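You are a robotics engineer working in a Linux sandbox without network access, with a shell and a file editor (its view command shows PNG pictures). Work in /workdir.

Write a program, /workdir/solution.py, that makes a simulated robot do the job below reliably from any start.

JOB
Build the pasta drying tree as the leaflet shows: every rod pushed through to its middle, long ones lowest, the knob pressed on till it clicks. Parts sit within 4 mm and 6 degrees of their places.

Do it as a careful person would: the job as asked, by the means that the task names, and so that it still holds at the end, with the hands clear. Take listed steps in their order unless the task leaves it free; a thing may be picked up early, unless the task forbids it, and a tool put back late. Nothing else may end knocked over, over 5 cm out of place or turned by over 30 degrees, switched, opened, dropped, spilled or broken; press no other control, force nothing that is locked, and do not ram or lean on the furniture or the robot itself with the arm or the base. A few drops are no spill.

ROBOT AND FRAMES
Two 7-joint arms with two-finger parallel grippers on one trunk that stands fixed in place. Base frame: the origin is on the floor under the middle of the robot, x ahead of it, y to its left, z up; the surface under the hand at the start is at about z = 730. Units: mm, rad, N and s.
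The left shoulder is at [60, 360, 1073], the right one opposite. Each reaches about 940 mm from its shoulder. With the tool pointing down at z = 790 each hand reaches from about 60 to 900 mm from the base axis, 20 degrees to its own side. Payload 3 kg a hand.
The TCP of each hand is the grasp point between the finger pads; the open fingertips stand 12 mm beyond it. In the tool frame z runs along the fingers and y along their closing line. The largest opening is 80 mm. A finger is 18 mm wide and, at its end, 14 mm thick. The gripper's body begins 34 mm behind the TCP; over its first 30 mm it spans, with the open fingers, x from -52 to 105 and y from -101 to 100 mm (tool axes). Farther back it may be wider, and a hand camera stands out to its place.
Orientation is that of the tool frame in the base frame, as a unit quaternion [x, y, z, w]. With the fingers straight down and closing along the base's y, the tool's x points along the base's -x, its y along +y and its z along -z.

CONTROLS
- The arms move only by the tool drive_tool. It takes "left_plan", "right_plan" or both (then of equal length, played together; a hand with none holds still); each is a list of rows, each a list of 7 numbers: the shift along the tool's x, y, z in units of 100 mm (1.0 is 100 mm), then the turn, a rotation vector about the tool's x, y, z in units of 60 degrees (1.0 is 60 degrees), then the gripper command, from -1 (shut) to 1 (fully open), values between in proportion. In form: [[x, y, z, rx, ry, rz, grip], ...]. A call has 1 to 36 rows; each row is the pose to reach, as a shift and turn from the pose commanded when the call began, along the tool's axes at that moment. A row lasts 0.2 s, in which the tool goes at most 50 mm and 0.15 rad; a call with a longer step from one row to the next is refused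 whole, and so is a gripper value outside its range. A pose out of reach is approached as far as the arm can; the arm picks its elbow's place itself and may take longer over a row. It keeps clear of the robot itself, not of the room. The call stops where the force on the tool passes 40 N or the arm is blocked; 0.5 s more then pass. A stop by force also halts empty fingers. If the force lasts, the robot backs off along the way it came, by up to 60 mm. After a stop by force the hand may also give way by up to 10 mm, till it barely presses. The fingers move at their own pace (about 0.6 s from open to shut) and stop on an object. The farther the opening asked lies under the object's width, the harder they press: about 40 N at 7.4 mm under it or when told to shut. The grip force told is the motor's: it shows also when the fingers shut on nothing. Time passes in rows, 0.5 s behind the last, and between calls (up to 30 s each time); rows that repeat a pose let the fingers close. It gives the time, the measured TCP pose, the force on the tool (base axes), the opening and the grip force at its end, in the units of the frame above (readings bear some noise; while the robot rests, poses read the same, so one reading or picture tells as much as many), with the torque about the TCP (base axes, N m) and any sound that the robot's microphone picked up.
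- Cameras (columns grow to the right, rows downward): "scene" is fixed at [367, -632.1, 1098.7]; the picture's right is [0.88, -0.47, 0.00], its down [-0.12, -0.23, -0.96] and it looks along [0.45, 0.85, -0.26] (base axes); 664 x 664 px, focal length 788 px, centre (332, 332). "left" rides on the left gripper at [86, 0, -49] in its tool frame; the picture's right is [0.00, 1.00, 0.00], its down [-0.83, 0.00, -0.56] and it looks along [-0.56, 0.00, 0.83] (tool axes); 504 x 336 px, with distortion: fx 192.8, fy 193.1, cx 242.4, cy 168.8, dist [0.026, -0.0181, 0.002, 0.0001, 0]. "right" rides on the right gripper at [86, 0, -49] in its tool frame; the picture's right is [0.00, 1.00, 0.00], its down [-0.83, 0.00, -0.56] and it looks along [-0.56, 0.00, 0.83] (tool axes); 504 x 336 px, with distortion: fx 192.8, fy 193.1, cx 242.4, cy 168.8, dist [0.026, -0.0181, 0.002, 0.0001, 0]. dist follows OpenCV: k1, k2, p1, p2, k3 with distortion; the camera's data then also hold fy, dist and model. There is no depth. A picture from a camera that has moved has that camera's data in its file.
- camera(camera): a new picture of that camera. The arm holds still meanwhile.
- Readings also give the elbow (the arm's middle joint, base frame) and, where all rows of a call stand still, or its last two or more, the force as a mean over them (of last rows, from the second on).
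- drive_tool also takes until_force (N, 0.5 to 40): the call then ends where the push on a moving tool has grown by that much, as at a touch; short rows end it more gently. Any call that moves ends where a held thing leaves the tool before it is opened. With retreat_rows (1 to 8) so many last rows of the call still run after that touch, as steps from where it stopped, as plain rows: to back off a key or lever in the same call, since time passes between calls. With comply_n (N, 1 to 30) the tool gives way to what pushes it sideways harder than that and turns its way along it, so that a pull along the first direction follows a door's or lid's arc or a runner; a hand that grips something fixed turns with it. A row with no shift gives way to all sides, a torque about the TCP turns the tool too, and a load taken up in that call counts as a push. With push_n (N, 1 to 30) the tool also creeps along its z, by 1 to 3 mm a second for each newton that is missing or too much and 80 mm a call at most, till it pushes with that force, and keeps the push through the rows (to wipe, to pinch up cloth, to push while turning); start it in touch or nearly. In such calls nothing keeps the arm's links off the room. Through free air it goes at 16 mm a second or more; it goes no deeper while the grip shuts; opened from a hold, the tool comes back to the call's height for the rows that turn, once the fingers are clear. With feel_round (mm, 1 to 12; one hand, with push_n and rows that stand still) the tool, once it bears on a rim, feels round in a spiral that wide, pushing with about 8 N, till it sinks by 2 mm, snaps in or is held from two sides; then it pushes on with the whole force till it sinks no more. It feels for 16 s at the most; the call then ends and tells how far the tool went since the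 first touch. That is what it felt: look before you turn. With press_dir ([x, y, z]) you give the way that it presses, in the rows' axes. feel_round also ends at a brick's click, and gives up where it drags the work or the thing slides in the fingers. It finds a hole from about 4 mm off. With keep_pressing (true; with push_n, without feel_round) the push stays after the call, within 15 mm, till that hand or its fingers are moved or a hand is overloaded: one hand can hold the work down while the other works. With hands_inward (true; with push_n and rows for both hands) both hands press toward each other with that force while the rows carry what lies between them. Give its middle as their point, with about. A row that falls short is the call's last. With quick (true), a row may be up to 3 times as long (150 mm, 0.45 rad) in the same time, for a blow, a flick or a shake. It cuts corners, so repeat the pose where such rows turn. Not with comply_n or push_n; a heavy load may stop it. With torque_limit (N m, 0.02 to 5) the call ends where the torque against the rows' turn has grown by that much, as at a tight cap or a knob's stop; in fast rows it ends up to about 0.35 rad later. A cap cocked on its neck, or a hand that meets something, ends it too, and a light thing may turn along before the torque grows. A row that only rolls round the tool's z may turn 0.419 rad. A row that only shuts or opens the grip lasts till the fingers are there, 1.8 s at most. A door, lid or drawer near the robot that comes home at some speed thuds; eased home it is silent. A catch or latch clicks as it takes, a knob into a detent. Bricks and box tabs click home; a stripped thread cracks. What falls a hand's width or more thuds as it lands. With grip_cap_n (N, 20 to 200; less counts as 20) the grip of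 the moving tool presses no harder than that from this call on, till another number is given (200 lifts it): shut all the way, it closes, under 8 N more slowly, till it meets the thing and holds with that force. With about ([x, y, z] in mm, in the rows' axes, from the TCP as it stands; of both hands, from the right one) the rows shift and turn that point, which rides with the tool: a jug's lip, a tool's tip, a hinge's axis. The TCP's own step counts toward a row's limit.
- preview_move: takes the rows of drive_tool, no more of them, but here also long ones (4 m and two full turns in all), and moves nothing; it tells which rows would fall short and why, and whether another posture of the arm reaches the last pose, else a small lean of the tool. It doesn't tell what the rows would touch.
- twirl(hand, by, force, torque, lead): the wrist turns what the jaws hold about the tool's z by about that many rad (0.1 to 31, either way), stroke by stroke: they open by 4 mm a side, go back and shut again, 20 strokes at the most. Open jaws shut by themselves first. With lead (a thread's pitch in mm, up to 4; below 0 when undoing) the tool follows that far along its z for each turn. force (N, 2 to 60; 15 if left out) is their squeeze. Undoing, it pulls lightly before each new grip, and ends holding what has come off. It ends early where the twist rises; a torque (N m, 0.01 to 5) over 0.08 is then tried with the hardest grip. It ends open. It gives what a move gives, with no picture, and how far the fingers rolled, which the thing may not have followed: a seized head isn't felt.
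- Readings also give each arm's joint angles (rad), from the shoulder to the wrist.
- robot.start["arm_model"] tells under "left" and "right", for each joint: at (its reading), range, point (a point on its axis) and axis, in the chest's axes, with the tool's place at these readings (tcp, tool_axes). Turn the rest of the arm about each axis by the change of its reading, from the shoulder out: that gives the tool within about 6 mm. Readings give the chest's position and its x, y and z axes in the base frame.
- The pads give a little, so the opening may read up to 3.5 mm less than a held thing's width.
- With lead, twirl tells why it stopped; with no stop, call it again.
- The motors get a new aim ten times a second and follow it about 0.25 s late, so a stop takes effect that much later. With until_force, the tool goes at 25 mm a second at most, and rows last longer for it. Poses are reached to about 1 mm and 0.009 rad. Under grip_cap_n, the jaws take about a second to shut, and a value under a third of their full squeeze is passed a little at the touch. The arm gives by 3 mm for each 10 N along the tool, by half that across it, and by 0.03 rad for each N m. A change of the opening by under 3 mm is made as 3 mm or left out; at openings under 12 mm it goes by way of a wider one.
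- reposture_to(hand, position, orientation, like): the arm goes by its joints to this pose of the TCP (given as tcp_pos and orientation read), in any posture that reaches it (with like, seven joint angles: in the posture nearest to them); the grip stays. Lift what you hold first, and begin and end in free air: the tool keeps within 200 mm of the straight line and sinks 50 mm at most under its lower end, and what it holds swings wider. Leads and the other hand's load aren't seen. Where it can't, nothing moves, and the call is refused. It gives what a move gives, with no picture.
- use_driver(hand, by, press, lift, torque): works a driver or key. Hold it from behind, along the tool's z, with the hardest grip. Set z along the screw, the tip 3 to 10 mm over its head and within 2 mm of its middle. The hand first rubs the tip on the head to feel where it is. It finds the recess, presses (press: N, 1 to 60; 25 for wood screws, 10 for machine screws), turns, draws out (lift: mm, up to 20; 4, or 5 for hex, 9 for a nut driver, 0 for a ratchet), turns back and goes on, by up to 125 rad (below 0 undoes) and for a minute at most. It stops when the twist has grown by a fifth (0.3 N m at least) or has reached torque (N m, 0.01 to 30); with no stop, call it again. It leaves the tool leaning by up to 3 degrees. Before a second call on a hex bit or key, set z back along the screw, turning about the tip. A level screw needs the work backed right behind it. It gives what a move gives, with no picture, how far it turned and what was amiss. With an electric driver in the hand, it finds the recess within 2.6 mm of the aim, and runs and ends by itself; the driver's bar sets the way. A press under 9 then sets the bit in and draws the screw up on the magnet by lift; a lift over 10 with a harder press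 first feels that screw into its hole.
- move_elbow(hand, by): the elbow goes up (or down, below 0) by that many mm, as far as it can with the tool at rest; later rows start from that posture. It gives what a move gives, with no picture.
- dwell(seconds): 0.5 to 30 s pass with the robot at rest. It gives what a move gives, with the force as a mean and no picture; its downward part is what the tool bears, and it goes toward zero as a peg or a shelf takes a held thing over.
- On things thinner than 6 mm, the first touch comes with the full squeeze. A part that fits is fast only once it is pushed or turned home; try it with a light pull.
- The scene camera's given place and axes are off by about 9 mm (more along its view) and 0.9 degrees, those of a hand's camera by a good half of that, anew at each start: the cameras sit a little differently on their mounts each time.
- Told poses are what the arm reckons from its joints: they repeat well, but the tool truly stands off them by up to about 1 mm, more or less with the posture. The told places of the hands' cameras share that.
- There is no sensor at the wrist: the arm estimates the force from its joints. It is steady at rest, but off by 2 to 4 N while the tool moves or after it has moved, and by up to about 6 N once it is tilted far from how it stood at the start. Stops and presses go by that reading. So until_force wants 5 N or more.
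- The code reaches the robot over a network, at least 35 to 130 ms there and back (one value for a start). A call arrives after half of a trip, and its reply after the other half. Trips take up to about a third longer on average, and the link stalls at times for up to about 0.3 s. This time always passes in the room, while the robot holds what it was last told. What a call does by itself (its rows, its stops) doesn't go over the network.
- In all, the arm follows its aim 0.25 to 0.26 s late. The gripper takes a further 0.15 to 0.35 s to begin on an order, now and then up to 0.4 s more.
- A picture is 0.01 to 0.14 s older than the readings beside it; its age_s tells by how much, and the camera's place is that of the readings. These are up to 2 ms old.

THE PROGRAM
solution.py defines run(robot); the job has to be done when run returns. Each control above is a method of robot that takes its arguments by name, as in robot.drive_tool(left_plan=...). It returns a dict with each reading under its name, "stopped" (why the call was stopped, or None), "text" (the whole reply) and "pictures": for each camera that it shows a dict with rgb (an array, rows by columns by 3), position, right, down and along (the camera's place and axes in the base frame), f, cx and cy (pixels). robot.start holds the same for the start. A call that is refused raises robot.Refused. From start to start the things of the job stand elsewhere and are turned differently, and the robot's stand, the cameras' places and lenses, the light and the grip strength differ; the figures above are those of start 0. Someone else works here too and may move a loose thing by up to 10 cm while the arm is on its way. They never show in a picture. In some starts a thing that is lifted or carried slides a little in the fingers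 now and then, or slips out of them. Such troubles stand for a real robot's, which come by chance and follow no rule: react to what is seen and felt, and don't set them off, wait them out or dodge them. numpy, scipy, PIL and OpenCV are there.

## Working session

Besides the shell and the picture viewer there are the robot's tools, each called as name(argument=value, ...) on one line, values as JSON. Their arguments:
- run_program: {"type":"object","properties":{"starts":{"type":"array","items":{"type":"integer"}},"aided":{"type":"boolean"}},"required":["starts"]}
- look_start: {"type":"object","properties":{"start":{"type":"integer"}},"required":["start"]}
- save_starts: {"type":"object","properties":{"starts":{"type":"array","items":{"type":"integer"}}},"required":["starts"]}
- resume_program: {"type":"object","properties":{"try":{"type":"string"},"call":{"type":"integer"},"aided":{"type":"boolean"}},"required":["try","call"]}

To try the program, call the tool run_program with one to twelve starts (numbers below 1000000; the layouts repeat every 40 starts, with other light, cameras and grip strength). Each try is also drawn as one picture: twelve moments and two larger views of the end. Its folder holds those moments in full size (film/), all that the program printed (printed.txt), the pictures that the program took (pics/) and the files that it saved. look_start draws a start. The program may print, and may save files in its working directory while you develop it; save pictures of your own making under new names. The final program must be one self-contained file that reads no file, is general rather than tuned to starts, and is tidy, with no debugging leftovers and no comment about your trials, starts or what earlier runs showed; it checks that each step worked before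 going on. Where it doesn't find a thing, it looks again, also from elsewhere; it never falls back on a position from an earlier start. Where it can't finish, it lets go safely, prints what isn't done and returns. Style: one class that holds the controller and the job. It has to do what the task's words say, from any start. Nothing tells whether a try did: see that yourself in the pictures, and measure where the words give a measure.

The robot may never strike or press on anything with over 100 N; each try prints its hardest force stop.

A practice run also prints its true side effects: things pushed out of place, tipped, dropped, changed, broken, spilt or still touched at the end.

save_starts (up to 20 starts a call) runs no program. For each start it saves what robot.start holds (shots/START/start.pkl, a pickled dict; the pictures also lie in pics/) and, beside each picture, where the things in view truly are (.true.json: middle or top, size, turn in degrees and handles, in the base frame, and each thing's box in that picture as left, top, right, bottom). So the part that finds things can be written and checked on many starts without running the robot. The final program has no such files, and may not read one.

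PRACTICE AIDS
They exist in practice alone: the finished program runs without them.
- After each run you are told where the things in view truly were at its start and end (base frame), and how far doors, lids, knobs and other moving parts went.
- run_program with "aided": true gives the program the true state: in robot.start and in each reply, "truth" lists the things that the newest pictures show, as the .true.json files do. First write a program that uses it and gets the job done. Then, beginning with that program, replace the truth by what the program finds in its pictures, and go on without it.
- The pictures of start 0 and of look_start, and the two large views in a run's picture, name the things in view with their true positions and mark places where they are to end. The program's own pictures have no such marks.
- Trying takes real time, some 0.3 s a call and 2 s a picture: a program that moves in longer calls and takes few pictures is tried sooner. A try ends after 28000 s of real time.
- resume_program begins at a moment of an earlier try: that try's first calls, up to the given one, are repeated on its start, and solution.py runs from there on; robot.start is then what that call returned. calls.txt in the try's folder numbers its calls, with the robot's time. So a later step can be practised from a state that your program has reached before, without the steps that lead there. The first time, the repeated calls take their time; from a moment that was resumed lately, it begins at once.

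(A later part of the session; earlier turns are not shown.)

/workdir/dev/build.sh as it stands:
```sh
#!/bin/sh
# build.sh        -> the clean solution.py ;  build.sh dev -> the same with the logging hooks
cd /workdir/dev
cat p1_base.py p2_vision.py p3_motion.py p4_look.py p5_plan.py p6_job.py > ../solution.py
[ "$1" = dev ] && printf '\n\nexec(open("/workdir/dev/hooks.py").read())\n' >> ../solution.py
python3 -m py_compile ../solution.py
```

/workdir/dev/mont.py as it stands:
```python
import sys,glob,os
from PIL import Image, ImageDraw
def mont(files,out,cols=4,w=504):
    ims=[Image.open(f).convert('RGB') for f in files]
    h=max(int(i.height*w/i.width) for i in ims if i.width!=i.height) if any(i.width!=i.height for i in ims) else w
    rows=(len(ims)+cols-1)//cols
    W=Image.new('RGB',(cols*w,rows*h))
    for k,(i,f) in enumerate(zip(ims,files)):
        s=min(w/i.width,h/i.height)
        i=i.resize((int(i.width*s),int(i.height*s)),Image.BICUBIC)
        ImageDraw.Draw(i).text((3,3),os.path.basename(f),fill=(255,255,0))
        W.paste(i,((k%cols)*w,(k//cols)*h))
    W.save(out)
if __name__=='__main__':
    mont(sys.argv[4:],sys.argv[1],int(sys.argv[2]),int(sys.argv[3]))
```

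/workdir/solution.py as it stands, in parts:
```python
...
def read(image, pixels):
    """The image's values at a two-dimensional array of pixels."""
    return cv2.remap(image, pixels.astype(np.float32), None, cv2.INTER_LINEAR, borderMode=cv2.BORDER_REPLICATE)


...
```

```bash
cd /workdir/dev; cat p1_base.py | sed -n 1,265p
```

```text
"""Builds the pasta drying tree: post into the foot, six rods from the bottom up, knob on top.

Units are mm, rad and N. A pose is a 4 x 4 matrix in the robot's base frame.
"""
import contextlib
import functools
import heapq
import itertools
import re
from types import SimpleNamespace

import cv2
import numpy as np
from scipy import ndimage
from scipy.sparse import csgraph
from scipy.spatial import KDTree
from scipy.spatial.distance import cdist
from scipy.spatial.transform import Rotation

X, Y, Z = np.eye(3)
DEG = np.pi / 180
SIDES = ("left", "right")
CAMERAS = (*SIDES, "scene")
Setback = RuntimeError  # Raised where a step did not work and the parts have to be looked at again.

# ---------------------------------------------------------------- the kit
# Foot: origin in the middle of its top, x along the long side of the socket.
FOOT_HALF, FOOT_HEIGHT = 70.0, 30.0
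SOCKET_HALF, SOCKET_BEVEL = (14.25, 10.25), 2.0
# Post: origin on the shoulder that rests on the foot, z up to the peg, x as the foot's.
POST_HALF, POST_LENGTH = 16.0, 210.0
TENON_HALF, TENON_LENGTH = (14.0, 10.0), 24.0
PEG_RADIUS, PEG_LENGTH = 5.0, 12.0
BORE_RADIUS, BORE_BEVEL = 5.3, 1.7
# The bores from the bottom up: height, the post's axis that they follow, and their rod's colour.
BORES = ((80.0, 1, "green"), (102.0, 0, "green"), (124.0, 1, "yellow"),
         (146.0, 0, "yellow"), (168.0, 1, "red"), (190.0, 0, "red"))
# Rod: origin in its middle, z along it.
ROD_RADIUS, ROD_TIP, ROD_BEVEL = 5.0, 30.0, 1.5
ROD_LENGTH = {"green": 260.0, "yellow": 220.0, "red": 180.0}
# Knob: origin in the middle of its bored end, z to its tip; outline as (z, radius).
KNOB_OUTLINE = np.array([(0, 12.1), (14, 12.1), (22, 15.8), (30, 15.1), (38, 8.3), (41.2, 1.5)])
KNOB_BALL = 26.0
ROUND = ("knob", *ROD_LENGTH)
TABLE_Z, BOARD_Z = 730.0, 742.0
BOARD_HALF = (150.0, 370.0)
# Board: origin in the middle of its top. On it stand a wooden holder and the rack's two rails (centre, half size).
BOARD_FITTINGS = (((29, 200, 10), (30, 28, 10)), ((58, -245, 6), (6, 118, 9)), ((-58, -245, 6), (6, 118, 9)))
# Leaflet: origin in the middle of its lower edge, x away from the reader.
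LEAFLET_HALF, LEAFLET_LEAN = (210.0, 148.5), 27 * DEG

# ---------------------------------------------------------------- poses


def among(thing, things):
    return any(thing is other for other in things)


def best_of(results):
    """From pairs of a score and a result, the result with the highest score."""
    return max(results, key=lambda pair: pair[0])[1]


def unit(v):
    v = np.asarray(v, float)
    return v / np.linalg.norm(v, axis=-1, keepdims=True)


def pose(position=(0, 0, 0), axes=np.eye(3)):
    T = np.eye(4)
    T[:3, :3], T[:3, 3] = axes, position
    return T


def turn(axis, angle):
    return pose(axes=Rotation.from_rotvec(np.asarray(axis, float) * angle).as_matrix())


def frame(position, z, x):
    """The pose with this z axis whose x axis is nearest to x."""
    z = unit(z)
    x = unit(x - z * np.dot(x, z))
    return pose(position, np.c_[x, np.cross(z, x), z])


def inv(T):
    return np.linalg.inv(T)


def apply(T, points):
    return np.asarray(points, float) @ T[:3, :3].T + T[:3, 3]


def shifted(T, shift):
    return pose(shift) @ T


def nudge(step):
    """The pose of a shift step[:3] and a rotation vector step[3:]."""
    return pose(step[:3], Rotation.from_rotvec(step[3:]).as_matrix())


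def step_of(T):
    return np.r_[T[:3, 3], Rotation.from_matrix(T[:3, :3]).as_rotvec()]


def apart(A, B):
    """Distance and angle between two poses."""
    step = step_of(inv(A) @ B)
    return np.linalg.norm(step[:3]), np.linalg.norm(step[3:])


def nearest(poses, T):
    """The one of these poses that is turned least against T."""
    return min(poses, key=lambda other: apart(other, T)[1])


def between(A, B, share):
    return A @ nudge(step_of(inv(A) @ B) * share)


def angle_between(a, b):
    return np.arccos(np.clip(np.dot(unit(a), unit(b)), -1, 1))


def swing(a, b):
    """The least turn that takes direction a to direction b."""
    axis = np.cross(a, b)
    return turn(axis / max(np.linalg.norm(axis), 1e-12), angle_between(a, b))


# ---------------------------------------------------------------- the arms
# Joint angles are those of the right arm; the left one reads the odd joints with the other sign.
JOINT_SIGN = {"left": np.array([-1, 1, -1, 1, -1, 1, -1]), "right": np.ones(7)}
LINKS = ((0, 0, 0), (0, 0, 0), (0, 0, 316), (82.5, 0, 0), (-82.5, 0, 384), (0, 0, 0), (-88, 0, 107))
FLANGE_TO_TCP = 100.0
MOUNT = pose((86, 0, -49.1), np.c_[Y, unit((-0.8269, 0, -0.5623)), unit((-0.5623, 0, 0.8269))])


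def spin(axis, angles):
    """Rotation matrices about y (axis 1) or z (axis 2) for an array of angles."""
    R = np.zeros(np.shape(angles) + (3, 3))
    i, j = (axis + 1) % 3, (axis + 2) % 3
    R[..., axis, axis] = 1
    R[..., i, i] = R[..., j, j] = np.cos(angles)
    R[..., j, i] = np.sin(angles)
    R[..., i, j] = -R[..., j, i]
    return R


def link_poses(shoulder, q):
    """Poses of the seven links and of the tool, for any array of joint vectors."""
    q = np.asarray(q, float)
    T = np.zeros(q.shape[:-1] + (8, 4, 4))
    T[..., 3, 3] = 1
    R, p = np.eye(3), shoulder
    for k, offset in enumerate(LINKS):
        p = p + R @ np.array(offset, float)
        R = R @ spin(2 - k % 2, q[..., k])
        T[..., k, :3, :3], T[..., k, :3, 3] = R, p
    T[..., 7, :3, :3], T[..., 7, :3, 3] = R, p + R[..., 2] * FLANGE_TO_TCP
    return T


def jacobian(links):
    """How the tool moves with each joint; shifts count in units of 300 mm."""
    axes = np.stack([links[..., k, :3, 2 - k % 2] for k in range(7)], -2)
    arms = links[..., 7:, :3, 3] - links[..., :7, :3, 3]
    return np.swapaxes(np.concatenate([np.cross(axes, arms) / 300, axes], -1), -1, -2)


def postures(arm, tool, step=2 * DEG):
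    """All joint vectors within the joints' ranges that reach the tool pose, by the last joint."""
    q7 = np.tile(np.arange(arm.low[6], arm.high[6], step), 2)
    flipped = np.arange(len(q7)) >= len(q7) // 2
    R6 = tool[:3, :3] @ spin(2, -q7)
    wrist = tool[:3, 3] - arm.shoulder - R6 @ (LINKS[6] + Z * FLANGE_TO_TCP)
    upper, fore = np.add(LINKS[2], LINKS[3]), np.array(LINKS[4], float)
    bend = ((wrist ** 2).sum(1) - upper @ upper - fore @ fore) / (2 * np.linalg.norm(upper) * np.linalg.norm(fore))
    q4 = angle_between(upper, fore) + np.arccos(np.clip(bend, -1, 1))
    in_fore = -(spin(1, -q4) @ upper + fore)
    in_wrist = -np.einsum("nji,nj->ni", R6, wrist)
    sine = -in_wrist[:, 1] / in_fore[:, 0]
    q5 = np.arcsin(np.clip(sine, -1, 1))
    q5 = np.where(flipped, np.pi - q5, q5)
    q6 = np.arctan2(in_fore[:, 0] * np.cos(q5), in_fore[:, 2]) - np.arctan2(in_wrist[:, 0], in_wrist[:, 2])
    R3 = R6 @ spin(1, -q6) @ spin(2, -q5) @ spin(1, -q4)
    q1, q3 = np.arctan2(R3[:, 1, 2], R3[:, 0, 2]), np.arctan2(R3[:, 2, 1], -R3[:, 2, 0])
    q = np.c_[q1, np.arccos(np.clip(R3[:, 2, 2], -1, 1)), q3, q4, q5, q6, q7][(abs(bend) < 1) & (abs(sine) < 1)]
    q = np.r_[q, q * (1, -1, 1, 1, 1, 1, 1) + np.pi * np.array((1, 0, 1, 0, 0, 0, 0))]
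    q = (q - arm.low) % (2 * np.pi) + arm.low
    return q[(q < arm.high).all(1)]


def follow(arm, q, tools):
    """The joint vectors by which the arm follows these tool poses from q, or None if it can't."""
    path = []
    for tool in tools:
        for _ in range(12):
            links = link_poses(arm.shoulder, q)
            error = np.r_[(tool[:3, 3] - links[7, :3, 3]) / 300,
                          Rotation.from_matrix(tool[:3, :3] @ links[7, :3, :3].T).as_rotvec()]
            if np.linalg.norm(error) < 3e-4:
                break
            J = jacobian(links)
            q = q + np.clip(J.T @ np.linalg.solve(J @ J.T + 2e-4 * np.eye(6), error), -0.3, 0.3)
        else:
            return None
        if (q < arm.low).any() or (q > arm.high).any():
            return None
        path.append(q)


def strain(arm, q):
    """How awkward postures are: joints near their ends, a stretched arm, an elbow low or inward."""
    room = np.minimum(q - arm.low, arm.high - q)
    elbow = link_poses(arm.shoulder, q)[..., 3, :3, 3] - arm.shoulder
    inward = -elbow[..., 1] * np.sign(arm.shoulder[1])
    return ((np.maximum(0.45 - room, 0) ** 2).sum(-1) * 12 + np.maximum(1.2 - q[..., 3], 0) ** 2 * 8
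            + (np.maximum(inward - 130, 0) / 100) ** 2 + (np.maximum(120 - elbow[..., 2], 0) / 150) ** 2
            + 0.05 * (q[..., [0, 2]] ** 2).sum(-1) + 0.1 * q[..., 4] ** 2)


# ---------------------------------------------------------------- shapes and clearances
# The robot and what it holds are balls (x, y, z, radius); the room is made of rounded blocks.


def balls(xs, ys, zs, radius):
    return np.array([(x, y, z, radius) for x in xs for y in ys for z in zs], float)


FINGER_PAD = np.r_[balls((-7, 0, 7), [2], (10, 3, -4), 2), balls((-7, 0, 7), [13.3], (10.5, 8, 5, 2, -1, -4), 2)]
FINGER_SHANK = [balls((-5.5, 5.5), [y], [z], 5) for y, z in ((13, -12), (18, -18), (21, -24), (21, -30))]
FINGER = np.vstack([FINGER_PAD, *FINGER_SHANK])
PALM = np.vstack([
    balls((-9, 9), np.linspace(-92, 92, 15), [-43], 9), balls([0], np.linspace(-78, 78, 9), [-62], 24),
    balls([0], np.linspace(-72, 72, 7), [-85], 31), balls([0], (-90, 90), (-62, -82, -104), 15),
    balls([-44], (-8, 8), (-49, -62, -76), 9), balls([91], [0], [-66], 21),
    balls([45], [0], [-85], 10), balls([62], [0], [-78], 10),
    balls([0], [0], (-120, -160), 48), balls([0], (-60, 60), [-122], 33)])
ARM = {2: balls([0], [0], (-190, -90, 0), 70), 3: balls([0], (-35, 35), [0], 68),
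       4: np.r_[balls([0], [0], (-290, -210), 68), balls([0], (-55, 55), (-130, -65, 0), 56)],
       5: np.r_[balls([-44], [0], [0], 55), balls([-88], [0], (-35, 10), 52)]}


def hand_balls(opening):
    finger = FINGER + (0, opening / 2, 0, 0)
    return np.vstack([finger, finger * (1, -1, 1, 1), PALM])


def moved_balls(T, shape):
    """The balls of a shape at one pose or at an array of poses."""
    centres = shape[:, :3] @ np.swapaxes(T[..., :3, :3], -1, -2) + T[..., None, :3, 3]
    return np.concatenate([centres, np.broadcast_to(shape[:, 3:], centres.shape[:-1] + (1,))], -1)


def arm_balls(links):
    return np.concatenate([moved_balls(links[..., k, :, :], shape) for k, shape in ARM.items()], -2)


def block(T, centre, half, radius=0.0):
    return T @ pose(centre), np.array(half, float), radius
```

```bash
cd /workdir/dev; ./build.sh; cd ..; python3 -c "import ast;ast.parse(open('solution.py').read())"; grep -n "open(\|/workdir\|exec(\|truth" solution.py; wc solution.py; awk 'length>120' solution.py | wc -l; python3 -m pyflakes solution.py 2>/dev/null | head
```

```text
480:        shut = [(a, b) for a, b in zip(path, path[1:]) if not is_open(a, b)]
1202:            def is_open(a, b):
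  1939  13091 100853 solution.py
0
```

run_program(starts=[360,361,362,363,364,365,366,367,368,369])

```text
start 360: the program ran to its end; ended at 530 s after 232 calls; force stops 0; side effects: none; picture: runs/050_start360/film.png
truly, at the start (base frame, mm): marble foot middle [757.0, 196.0, 757.0], turned -87.0 degrees; drying tree post middle [933.0, 276.0, 746.0], turned 157.0 degrees; long drying rod middle [772.0, -78.0, 759.0], turned 3.0 degrees; long drying rod middle [766.0, 42.0, 759.0], turned 3.0 degrees; medium drying rod middle [777.0, -158.0, 759.0], turned 3.0 degrees; medium drying rod middle [770.0, -38.0, 759.0], turned 3.0 degrees; short drying rod middle [768.0, 2.0, 759.0], turned 3.0 degrees; short drying rod middle [775.0, -118.0, 759.0], turned 3.0 degrees; top knob middle [692.0, 377.0, 757.0], turned 6.0 degrees; black work board middle [758.0, 186.0, 746.0], turned -87.0 degrees
truly, at the end (base frame, mm): marble foot middle [757.0, 196.0, 757.0], turned -87.0 degrees; drying tree post middle [959.0, 276.0, 746.0], turned 90.0 degrees; long drying rod middle [772.0, -78.0, 759.0], turned 3.0 degrees; long drying rod middle [766.0, 42.0, 759.0], turned 3.0 degrees; medium drying rod middle [777.0, -158.0, 759.0], turned 3.0 degrees; medium drying rod middle [770.0, -38.0, 759.0], turned 3.0 degrees; short drying rod middle [768.0, 2.0, 759.0], turned 3.0 degrees; short drying rod middle [775.0, -118.0, 759.0], turned 3.0 degrees; top knob middle [692.0, 377.0, 757.0], turned 6.0 degrees
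Setback: the fingers missed the post part; looking again.
Setback: no hand can get at the post part; looking again.
Setback: no hand can get at the post part; looking again.
Setback: no hand can get at the post part; looking again.
Setback: no hand can get at the post part; looking again.
Setback: no hand can get at the post part; looking again.
Setback: no hand can get at the post part; looking again.
Setback: no hand can get at the post part; looking again.
Not done: the post into the foot; a green rod into bore 1; a green rod into bore 2; a yellow rod into bore 3; a yellow rod into bore 4; a red rod into bore 5; a red rod into bore 6; the knob onto the post

start 361: the program ran to its end; ended at 551 s after 514 calls; force stops 0; side effects: none; picture: runs/050_start361/film.png
truly, at the start (base frame, mm): marble foot middle [751.0, 194.0, 757.0], turned -88.0 degrees; drying tree post middle [778.0, 489.0, 758.0], turned -139.0 degrees; long drying rod middle [760.0, -80.0, 759.0], turned 2.0 degrees; long drying rod middle [756.0, 40.0, 759.0], turned 2.0 degrees; medium drying rod middle [763.0, -160.0, 759.0], turned 2.0 degrees; medium drying rod middle [759.0, -40.0, 759.0], turned 2.0 degrees; short drying rod middle [758.0, 0.0, 759.0], turned 2.0 degrees; short drying rod middle [761.0, -120.0, 759.0], turned 2.0 degrees; top knob middle [673.0, 510.0, 757.0], turned -43.0 degrees; black work board middle [752.0, 184.0, 746.0], turned -88.0 degrees
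truly, at the end (base frame, mm): marble foot middle [751.0, 195.0, 757.0], turned -88.0 degrees; drying tree post middle [751.0, 195.0, 871.0], turned 92.0 degrees; long drying rod middle [752.0, 194.0, 851.0], turned 92.0 degrees; long drying rod middle [751.0, 195.0, 873.0], turned 2.0 degrees; medium drying rod middle [752.0, 195.0, 895.0], turned 92.0 degrees; medium drying rod middle [751.0, 195.0, 917.0], turned 2.0 degrees; short drying rod middle [752.0, 195.0, 961.0], turned 2.0 degrees; short drying rod middle [751.0, 194.0, 939.0], turned 92.0 degrees; top knob middle [751.0, 195.0, 1003.0], turned 109.0 degrees
Setback: the red part did not come up; looking again.
The drying tree is built.

start 362: the program ran to its end; ended at 491 s after 493 calls; force stops 0; side effects: none; picture: runs/050_start362/film.png
truly, at the start (base frame, mm): marble foot middle [789.0, 137.0, 757.0], turned -89.0 degrees; drying tree post middle [813.0, 480.0, 758.0], turned -97.0 degrees; long drying rod middle [795.0, -138.0, 759.0], turned 1.0 degrees; long drying rod middle [792.0, -18.0, 759.0], turned 1.0 degrees; medium drying rod middle [796.0, -218.0, 759.0], turned 1.0 degrees; medium drying rod middle [794.0, -98.0, 759.0], turned 1.0 degrees; short drying rod middle [793.0, -58.0, 759.0], turned 1.0 degrees; short drying rod middle [795.0, -178.0, 759.0], turned 1.0 degrees; top knob middle [750.0, 310.0, 757.0], turned -33.0 degrees; black work board middle [789.0, 127.0, 746.0], turned -89.0 degrees
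truly, at the end (base frame, mm): marble foot middle [789.0, 137.0, 757.0], turned -89.0 degrees; drying tree post middle [789.0, 137.0, 871.0], turned 91.0 degrees; long drying rod middle [788.0, 138.0, 873.0], turned 1.0 degrees; long drying rod middle [790.0, 137.0, 851.0], turned 91.0 degrees; medium drying rod middle [789.0, 138.0, 895.0], turned 91.0 degrees; medium drying rod middle [787.0, 137.0, 917.0], turned 1.0 degrees; short drying rod middle [789.0, 140.0, 939.0], turned 91.0 degrees; short drying rod middle [789.0, 138.0, 961.0], turned 1.0 degrees; top knob middle [789.0, 137.0, 1003.0], turned 107.0 degrees
The drying tree is built.

start 363: the program ran to its end; ended at 500 s after 497 calls; force stops 0; side effects: none; picture: runs/050_start363/film.png
truly, at the start (base frame, mm): marble foot middle [729.0, 59.0, 757.0], turned -84.0 degrees; drying tree post middle [826.0, 179.0, 865.0], turned -99.0 degrees; long drying rod middle [760.0, -215.0, 759.0], turned 6.0 degrees; long drying rod middle [746.0, -95.0, 759.0], turned 6.0 degrees; medium drying rod middle [768.0, -294.0, 759.0], turned 6.0 degrees; medium drying rod middle [755.0, -175.0, 759.0], turned 6.0 degrees; short drying rod middle [751.0, -135.0, 759.0], turned 6.0 degrees; short drying rod middle [764.0, -254.0, 759.0], turned 6.0 degrees; top knob middle [621.0, 65.0, 757.0], turned -25.0 degrees; black work board middle [730.0, 49.0, 746.0], turned -84.0 degrees
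truly, at the end (base frame, mm): marble foot middle [729.0, 59.0, 757.0], turned -84.0 degrees; drying tree post middle [729.0, 59.0, 871.0], turned -83.0 degrees; long drying rod middle [729.0, 58.0, 873.0], turned 7.0 degrees; long drying rod middle [729.0, 59.0, 851.0], turned 97.0 degrees; medium drying rod middle [728.0, 59.0, 895.0], turned 97.0 degrees; medium drying rod middle [729.0, 58.0, 917.0], turned 7.0 degrees; short drying rod middle [728.0, 58.0, 939.0], turned 97.0 degrees; short drying rod middle [729.0, 59.0, 961.0], turned 6.0 degrees; top knob middle [729.0, 59.0, 1003.0], turned 98.0 degrees
The drying tree is built.

start 364: the program ran to its end; ended at 582 s after 539 calls; force stops 0; side effects: none; picture: runs/050_start364/film.png
truly, at the start (base frame, mm): marble foot middle [750.0, 80.0, 757.0], turned -89.0 degrees; drying tree post middle [877.0, 205.0, 758.0], turned 4.0 degrees; long drying rod middle [757.0, -195.0, 759.0], turned 1.0 degrees; long drying rod middle [754.0, -75.0, 759.0], turned 1.0 degrees; medium drying rod middle [758.0, -275.0, 759.0], turned 1.0 degrees; medium drying rod middle [756.0, -155.0, 759.0], turned 1.0 degrees; short drying rod middle [755.0, -115.0, 759.0], turned 1.0 degrees; short drying rod middle [758.0, -235.0, 759.0], turned 1.0 degrees; top knob middle [648.0, 244.0, 757.0], turned -83.0 degrees; black work board middle [751.0, 70.0, 746.0], turned -89.0 degrees
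truly, at the end (base frame, mm): marble foot middle [750.0, 80.0, 757.0], turned -89.0 degrees; drying tree post middle [750.0, 80.0, 871.0], turned 91.0 degrees; long drying rod middle [750.0, 79.0, 851.0], turned 91.0 degrees; long drying rod middle [749.0, 79.0, 873.0], turned 1.0 degrees; medium drying rod middle [750.0, 79.0, 917.0], turned 1.0 degrees; medium drying rod middle [750.0, 80.0, 895.0], turned 91.0 degrees; short drying rod middle [750.0, 79.0, 961.0], turned 1.0 degrees; short drying rod middle [750.0, 80.0, 939.0], turned 91.0 degrees; top knob middle [750.0, 80.0, 1003.0], turned 92.0 degrees
Setback: the post part has been moved; looking again.
The drying tree is built.

start 365: the program ran to its end; ended at 584 s after 534 calls; force stops 0; side effects: none; picture: runs/050_start365/film.png
truly, at the start (base frame, mm): marble foot middle [753.0, 45.0, 757.0], turned -90.0 degrees; drying tree post middle [854.0, 268.0, 758.0], turned -175.0 degrees; long drying rod middle [755.0, -230.0, 759.0], turned 0.0 degrees; long drying rod middle [754.0, -110.0, 759.0], turned 0.0 degrees; medium drying rod middle [755.0, -310.0, 759.0], turned 0.0 degrees; medium drying rod middle [754.0, -190.0, 759.0], turned 0.0 degrees; short drying rod middle [754.0, -150.0, 759.0], turned 0.0 degrees; short drying rod middle [755.0, -270.0, 759.0], turned 0.0 degrees; top knob middle [701.0, 280.0, 757.0], turned -70.0 degrees; black work board middle [753.0, 35.0, 746.0], turned -90.0 degrees
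truly, at the end (base frame, mm): marble foot middle [753.0, 45.0, 757.0], turned -90.0 degrees; drying tree post middle [753.0, 45.0, 871.0], turned 90.0 degrees; long drying rod middle [753.0, 45.0, 873.0], turned 0.0 degrees; long drying rod middle [754.0, 45.0, 851.0], turned 90.0 degrees; medium drying rod middle [753.0, 45.0, 895.0], turned 90.0 degrees; medium drying rod middle [754.0, 45.0, 917.0], turned 0.0 degrees; short drying rod middle [754.0, 45.0, 961.0], turned 0.0 degrees; short drying rod middle [753.0, 46.0, 939.0], turned 90.0 degrees; top knob middle [753.0, 45.0, 1003.0], turned 111.0 degrees
Setback: the red part has slid to the fingertips; looking again.
The drying tree is built.

start 366: the program ran to its end; ended at 453 s after 472 calls; force stops 0; side effects: none; picture: runs/050_start366/film.png
truly, at the start (base frame, mm): marble foot middle [760.0, 140.0, 757.0], turned -87.0 degrees; drying tree post middle [791.0, 429.0, 758.0], turned 102.0 degrees; long drying rod middle [772.0, -135.0, 759.0], turned 3.0 degrees; long drying rod middle [767.0, -15.0, 759.0], turned 3.0 degrees; medium drying rod middle [776.0, -215.0, 759.0], turned 3.0 degrees; medium drying rod middle [770.0, -95.0, 759.0], turned 3.0 degrees; short drying rod middle [769.0, -55.0, 759.0], turned 3.0 degrees; short drying rod middle [774.0, -175.0, 759.0], turned 3.0 degrees; top knob middle [679.0, 441.0, 757.0], turned -91.0 degrees; black work board middle [760.0, 130.0, 746.0], turned -87.0 degrees
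truly, at the end (base frame, mm): marble foot middle [760.0, 140.0, 757.0], turned -87.0 degrees; drying tree post middle [760.0, 140.0, 871.0], turned 92.0 degrees; long drying rod middle [759.0, 140.0, 851.0], turned 92.0 degrees; long drying rod middle [759.0, 140.0, 873.0], turned 2.0 degrees; medium drying rod middle [759.0, 140.0, 895.0], turned 92.0 degrees; medium drying rod middle [759.0, 140.0, 917.0], turned 2.0 degrees; short drying rod middle [760.0, 140.0, 961.0], turned 2.0 degrees; short drying rod middle [759.0, 141.0, 939.0], turned 92.0 degrees; top knob middle [760.0, 140.0, 1003.0], turned 83.0 degrees
The drying tree is built.

start 367: the program ran to its end; ended at 680 s after 631 calls; force stops 0; side effects: none; picture: runs/050_start367/film.png
truly, at the start (base frame, mm): marble foot middle [708.0, 108.0, 757.0], turned -89.0 degrees; drying tree post middle [772.0, 244.0, 758.0], turned 102.0 degrees; long drying rod middle [714.0, -167.0, 759.0], turned 1.0 degrees; long drying rod middle [711.0, -47.0, 759.0], turned 1.0 degrees; medium drying rod middle [716.0, -247.0, 759.0], turned 1.0 degrees; medium drying rod middle [713.0, -127.0, 759.0], turned 1.0 degrees; short drying rod middle [712.0, -87.0, 759.0], turned 1.0 degrees; short drying rod middle [715.0, -207.0, 759.0], turned 1.0 degrees; top knob middle [596.0, 297.0, 757.0], turned 145.0 degrees; black work board middle [708.0, 98.0, 746.0], turned -89.0 degrees
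truly, at the end (base frame, mm): marble foot middle [714.0, 152.0, 757.0], turned -77.0 degrees; drying tree post middle [714.0, 152.0, 871.0], turned 103.0 degrees; long drying rod middle [715.0, 152.0, 873.0], turned 13.0 degrees; long drying rod middle [715.0, 151.0, 851.0], turned 103.0 degrees; medium drying rod middle [714.0, 153.0, 895.0], turned 101.0 degrees; medium drying rod middle [715.0, 153.0, 917.0], turned 13.0 degrees; short drying rod middle [715.0, 152.0, 939.0], turned 103.0 degrees; short drying rod middle [714.0, 152.0, 961.0], turned 13.0 degrees; top knob middle [714.0, 152.0, 1003.0], turned 112.0 degrees
Setback: the green part did not come up; looking again.
Setback: the post or the part for it is not where it should be; looking again.
The drying tree is built.

start 368: the program ran to its end; ended at 489 s after 477 calls; force stops 0; side effects: none; picture: runs/050_start368/film.png
truly, at the start (base frame, mm): marble foot middle [720.0, 132.0, 757.0], turned -93.0 degrees; drying tree post middle [836.0, 174.0, 758.0], turned 171.0 degrees; long drying rod middle [706.0, -143.0, 759.0], turned -3.0 degrees; long drying rod middle [712.0, -23.0, 759.0], turned -3.0 degrees; medium drying rod middle [702.0, -223.0, 759.0], turned -3.0 degrees; medium drying rod middle [708.0, -103.0, 759.0], turned -3.0 degrees; short drying rod middle [710.0, -63.0, 759.0], turned -3.0 degrees; short drying rod middle [704.0, -183.0, 759.0], turned -3.0 degrees; top knob middle [662.0, 429.0, 757.0], turned -105.0 degrees; black work board middle [720.0, 122.0, 746.0], turned -93.0 degrees
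truly, at the end (base frame, mm): marble foot middle [720.0, 132.0, 757.0], turned -93.0 degrees; drying tree post middle [720.0, 132.0, 871.0], turned 87.0 degrees; long drying rod middle [721.0, 131.0, 851.0], turned 86.0 degrees; long drying rod middle [720.0, 131.0, 873.0], turned -3.0 degrees; medium drying rod middle [720.0, 131.0, 895.0], turned 87.0 degrees; medium drying rod middle [721.0, 132.0, 917.0], turned -3.0 degrees; short drying rod middle [721.0, 132.0, 961.0], turned -3.0 degrees; short drying rod middle [721.0, 132.0, 939.0], turned 87.0 degrees; top knob middle [720.0, 132.0, 1003.0], turned 69.0 degrees
The drying tree is built.

start 369: the program ran to its end; ended at 495 s after 483 calls; force stops 0; side effects: none; picture: runs/050_start369/film.png
truly, at the start (base frame, mm): marble foot middle [726.0, 43.0, 757.0], turned -89.0 degrees; drying tree post middle [851.0, 229.0, 758.0], turned 164.0 degrees; long drying rod middle [729.0, -232.0, 759.0], turned 1.0 degrees; long drying rod middle [728.0, -112.0, 759.0], turned 1.0 degrees; medium drying rod middle [730.0, -312.0, 759.0], turned 1.0 degrees; medium drying rod middle [729.0, -192.0, 759.0], turned 1.0 degrees; short drying rod middle [728.0, -152.0, 759.0], turned 1.0 degrees; short drying rod middle [730.0, -272.0, 759.0], turned 1.0 degrees; top knob middle [632.0, 303.0, 757.0], turned -142.0 degrees; black work board middle [726.0, 33.0, 746.0], turned -89.0 degrees
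truly, at the end (base frame, mm): marble foot middle [726.0, 43.0, 757.0], turned -89.0 degrees; drying tree post middle [726.0, 43.0, 871.0], turned 91.0 degrees; long drying rod middle [726.0, 43.0, 873.0], turned 1.0 degrees; long drying rod middle [726.0, 43.0, 851.0], turned 91.0 degrees; medium drying rod middle [726.0, 43.0, 895.0], turned 91.0 degrees; medium drying rod middle [727.0, 43.0, 917.0], turned 1.0 degrees; short drying rod middle [725.0, 44.0, 939.0], turned 91.0 degrees; short drying rod middle [726.0, 43.0, 961.0], turned 1.0 degrees; top knob middle [726.0, 43.0, 1003.0], turned 70.0 degrees
The drying tree is built.
```

View /workdir/runs/050_start360/film.png

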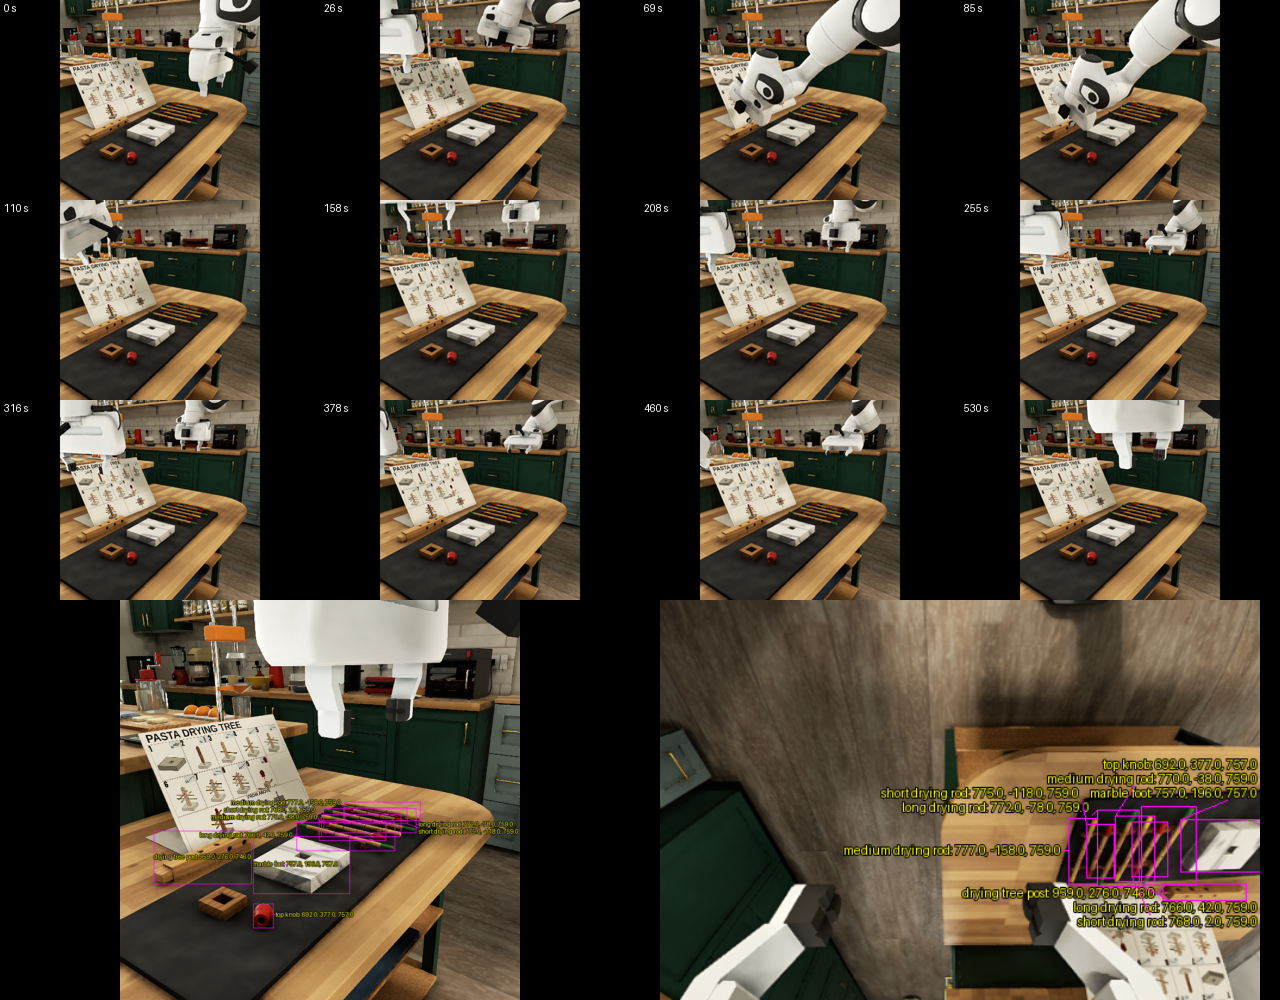

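```bash
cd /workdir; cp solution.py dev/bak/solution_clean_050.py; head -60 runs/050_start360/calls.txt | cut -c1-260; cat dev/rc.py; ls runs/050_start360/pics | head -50
```

```text
1 3.0 s reposture_to
2 4.4 s reposture_to
3 4.5 s camera
4 6.5 s reposture_to
5 8.7 s reposture_to
6 10.9 s reposture_to
7 11.0 s camera
8 14.2 s reposture_to
9 17.0 s reposture_to
10 17.1 s camera
11 20.2 s reposture_to
12 23.0 s reposture_to
13 23.1 s camera
14 26.4 s reposture_to
15 26.5 s camera
16 29.1 s reposture_to
17 31.8 s reposture_to
18 31.9 s camera
19 32.1 s camera
20 63.5 s drive_tool
21 66.5 s reposture_to
22 69.5 s reposture_to
23 69.6 s camera
24 69.7 s camera
25 69.8 s camera
26 73.2 s drive_tool
27 73.3 s camera
28 73.4 s camera
29 73.5 s camera
30 76.9 s drive_tool
31 78.5 s drive_tool
32 79.5 s drive_tool
33 81.7 s drive_tool
34 83.5 s drive_tool
35 84.6 s drive_tool
36 85.6 s drive_tool
37 87.5 s drive_tool
38 89.7 s reposture_to
39 92.2 s reposture_to
40 94.4 s reposture_to
41 96.5 s reposture_to
42 99.8 s reposture_to
43 99.9 s camera
44 103.1 s reposture_to
45 106.3 s reposture_to
46 106.4 s camera
47 109.8 s reposture_to
48 112.6 s reposture_to
49 112.8 s camera
50 115.5 s reposture_to
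51 118.5 s reposture_to
52 118.7 s camera
53 122.3 s reposture_to
54 122.5 s camera
55 124.5 s reposture_to
56 124.6 s camera
57 124.7 s camera
58 148.8 s drive_tool
59 150.3 s drive_tool
60 152.1 s drive_tool
"""Offline access to a clean run's pictures (no joint angles: they are guessed)."""
from rd import *
import json
from PIL import Image
def pic(run,name):
    d=json.load(open(f'/workdir/runs/{run}/pics/{name}.json')); d['rgb']=np.array(Image.open(f'/workdir/runs/{run}/pics/{name}.png').convert('RGB')); return d
def make(run):
    start=pickle.load(open(f'/workdir/shots/{int(run.split("start")[1])%40}/start.pkl','rb'))
    start['pictures']={k:pic(run,'000_'+k) for k in CAMERAS}
    s=PastaTree(SimpleNamespace(start=start)); s.park=lambda a:None
    def views(*names,width=None):
        P={n.split('_')[1]:pic(run,n) for n in names}
        for k,a in s.arms.items():
            if k in P:
                a.aim=a.tool=told_pose(P[k])@inv(MOUNT); q=postures(a,a.tool)
                if len(q): a.q=q[strain(a,q).argmin()]
                if width and k in width: a.width=width[k]
        return s.views_of(P)
    def survey(*names):
        done=[]
        def overview(m,sc):
            if done: return []
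            done.append(1); return [v for n in names for v in views(n)]
        s.overview=overview; s.survey(0)
    return s,views,survey
000_left.json
000_left.png
000_right.json
000_right.png
000_scene.json
000_scene.png
003_left.json
003_left.png
008_left.json
008_left.png
012_left.json
012_left.png
016_right.json
016_right.png
019_right.json
019_right.png
023_right.json
023_right.png
024_scene.json
024_scene.png
030_left.json
030_left.png
031_right.json
031_right.png
032_scene.json
032_scene.png
034_left.json
034_left.png
035_right.json
035_right.png
036_scene.json
036_scene.png
054_left.json
054_left.png
058_left.json
058_left.png
062_left.json
062_left.png
066_right.json
066_right.png
068_right.json
068_right.png
070_right.json
070_right.png
071_scene.json
071_scene.png
086_left.json
086_left.png
089_left.json
089_left.png
```

```bash
cd /workdir/dev; R=../runs/050_start360; ls $R/film; python3 mont.py v/m.png 3 660 $R/pics/030_left.png $R/pics/031_right.png $R/pics/032_scene.png $R/pics/034_left.png $R/pics/035_right.png $R/pics/036_scene.png $R/film/03_*.png $R/film/04_*.png $R/pics/054_left.png; sed -n 330,440p p1_base.py
```

```text
00_0s.png
01_26s.png
02_69s.png
03_85s.png
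04_110s.png
05_158s.png
06_208s.png
07_255s.png
08_316s.png
09_378s.png
10_460s.png
11_530s.png
# ---------------------------------------------------------------- steps and grasps


def new_step(name, kind, base, place, depth):
    """A step: the kind of part, what takes it, its place on that, and how far it slides in along its -z."""
    return SimpleNamespace(name=name, kind=kind, base=base, place=place, depth=depth)


STEPS = [new_step("the post into the foot", "post", "foot", np.eye(4), TENON_LENGTH),
         *(new_step(f"a {kind} rod into bore {number}", kind, "post", frame(height * Z, np.eye(3)[axis], Z),
                    ROD_LENGTH[kind] / 2 + POST_HALF) for number, (height, axis, kind) in enumerate(BORES, 1)),
         new_step("the knob onto the post", "knob", "post", pose(POST_LENGTH * Z), PEG_LENGTH)]
KIT = {"post": 1, "green": 2, "yellow": 2, "red": 2, "knob": 1}
GRIP_WIDTH = {"post": (26, 35), "knob": (20, 46), **dict.fromkeys(ROD_LENGTH, (5, 13))}
HOVER, LIFT, STAND_OFF = 80.0, 55.0, 28.0


def new_seat(end, start, cost):
    """A pose in which a part may end, with the pose from which it goes there in a straight line."""
    return SimpleNamespace(pose=end, start=start, cost=cost)


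def symmetries(kind):
    """The turns that leave a part looking the same."""
    spins = [turn(Z, angle * DEG) for angle in range(0, 360, 180 if kind == "post" else 15)]
    return spins + [turn(X, np.pi) @ T for T in spins if kind in ROD_LENGTH]


def misfit(step, base, T):
    """How far a part at T stands out of its place along the way in, how far aside, and by what angle."""
    local = inv(base @ step.place) @ T
    position, axis = local[:3, 3], local[:3, 2]
    if step.kind in ROD_LENGTH:
        return position[2], np.linalg.norm(np.cross(position, axis)), np.arccos(min(abs(axis[2]), 1))
    twist = np.arccos(min(abs(local[0, 0]), 1)) if step.kind == "post" else 0
    return position[2], np.linalg.norm(position[:2]), max(angle_between(axis, Z), twist)


def grasp(at, camera_side, tilt, back, opening, cost, section=np.eye(4)):
    """A tool pose in a part's frame: from the section's +x side at this height, tilted to point at the -z end."""
    T = section @ frame(at * Z, -X, camera_side * Z) @ turn(Y, -camera_side * tilt * DEG) @ pose(-back * Z)
    return SimpleNamespace(pose=T, opening=opening, cost=cost)


def squared(T):
    """The pose of a rod or the post in the tool's frame once the pads have set it square between them."""
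    face = max(T[:3, :2].T, key=lambda axis: abs(axis[1]))
    pivot = pose(T[:3, 3] - T[:3, 2] * (T[:3, 2] @ T[:3, 3]))
    T = pivot @ swing(face, Y * np.sign(face[1])) @ inv(pivot) @ T
    return shifted(T, -T[1, 3] * Y)


def bite(T):
    """How far inside the pads' outermost corner the axis of a rod at T in the tool's frame lies."""
    outward = np.cross(T[:3, 2], Y)
    outward *= np.sign(outward[2])
    return abs(outward) @ (9, 0, 12) - outward @ T[:3, 3]


def post_sections():
    """Ways of the jaws round the post's square: pose, how far the tool stands back, opening and cost.

    At the end of its reach the hand has to lean; then one fingertip meets a face, and the other pad
    overlaps the far upper edge. Where room is short, that fingertip shoves the post aside a little.
    """
    sections = [(np.eye(4), back, 2 * (POST_HALF + slack), (back / 8) ** 2 + (9 - slack) / 4)
                for back in (2, 7) for slack in (9, 5)]
    leans = [(lean, 0) for lean in (8, 13, 17, 20, 23, 26)] + list(itertools.product((23, 26, 29), (4, 7, 10)))
    for (lean, shove), overlap, way in itertools.product(leans, (2, 4.5, 8, 12), (1, -1)):
        cos, sin = np.cos(lean * DEG), np.sin(lean * DEG)
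        tip = np.array((POST_HALF + 2, POST_HALF - (overlap + (2 * POST_HALF + 2) * sin) / cos))
        near, far = tip @ (cos, -sin), POST_HALF * (cos + sin) + 3
        section = pose(-way * shove * Y) @ turn(Z, way * lean * DEG) @ pose(way * (near - far) / 2 * Y)
        sections.append((section, 12 + tip @ (sin, cos), near + far, 1 + lean / 7 + 12 / overlap + shove / 5))
    return sections


def post_grasps():
    grasps, heights = [], (18, 40, 62, 84, 106, 130, 155, 185)
    for k, (section, back, opening, cost) in enumerate(post_sections()):
        tilts = range(-30, 61, 15) if k < 4 else (-15, 0, 15)
        for at, side, tilt, face in itertools.product(heights, (1, -1), tilts, (0, 90)):
            extra = ((at - 105) / 45) ** 2 + ((tilt - 15) / 40) ** 2 + (side < 0) * 0.3
            grasps.append(grasp(at, side, tilt, back, opening, cost + extra, turn(Z, face * DEG) @ section))
    return grasps


def knob_grasps():
    # How far the jaws are skewed against the knob's axis, where they meet it, its width there, and the cost.
    skewed = ((25, KNOB_BALL, 35, 4), (45, 19, 42, 8), (67, 20, 43, 7))
    ways = [(0, KNOB_BALL, 31, 0), (90, 20.5, 41, 5), *skewed, *((-skew, *rest) for skew, *rest in skewed)]
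    return [grasp(0, side, tilt, back, width + 2 * slack,
                  cost + ((tilt - 30 * (abs(skew) < 40)) / 35) ** 2 + (back / 5) ** 2 + (9 - slack) / 4,
                  pose(at * Z) @ turn(X, skew * DEG))
            for (skew, at, width, cost), side, tilt, back, slack in itertools.product(
                ways, (1, -1), (-50, -30, *range(-10, 71, 10)), (1, 4, 7.5), (9, 5))]


def rod_grasps(half):
    grasps = []
    for at, tilt, back, slack in itertools.product((66, 82, 90, 100, 112), (6, 15, 27), (3, 6, 8.5, 10), (9, 5)):
        if at < half - 7 and back < 9 + tilt / 10:
            cost = ((at - 80) / 25) ** 2 + ((tilt - 15) / 10) ** 2 + ((back - 3) / 4) ** 2 + (9 - slack) / 4
            grasps.append(grasp(at, 1, tilt, back, 2 * (ROD_RADIUS + slack), cost))
    # For a rod that lies flat in a tight place: anywhere along it, with the fingertips just under its axis.
    for at, side, tilt, slack in itertools.product(np.arange(half - 5, 0, -13), (1, -1), (-25, 0, 20, 35, 50), (7, 3)):
        back = 12 + (9 * abs(np.sin(tilt * DEG)) - 3.7) / np.cos(tilt * DEG)
        grasps.append(grasp(at, side, tilt, back, 2 * (ROD_RADIUS + slack), 7 + (tilt / 30) ** 2 + (9 - slack) / 4))
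    return grasps
```

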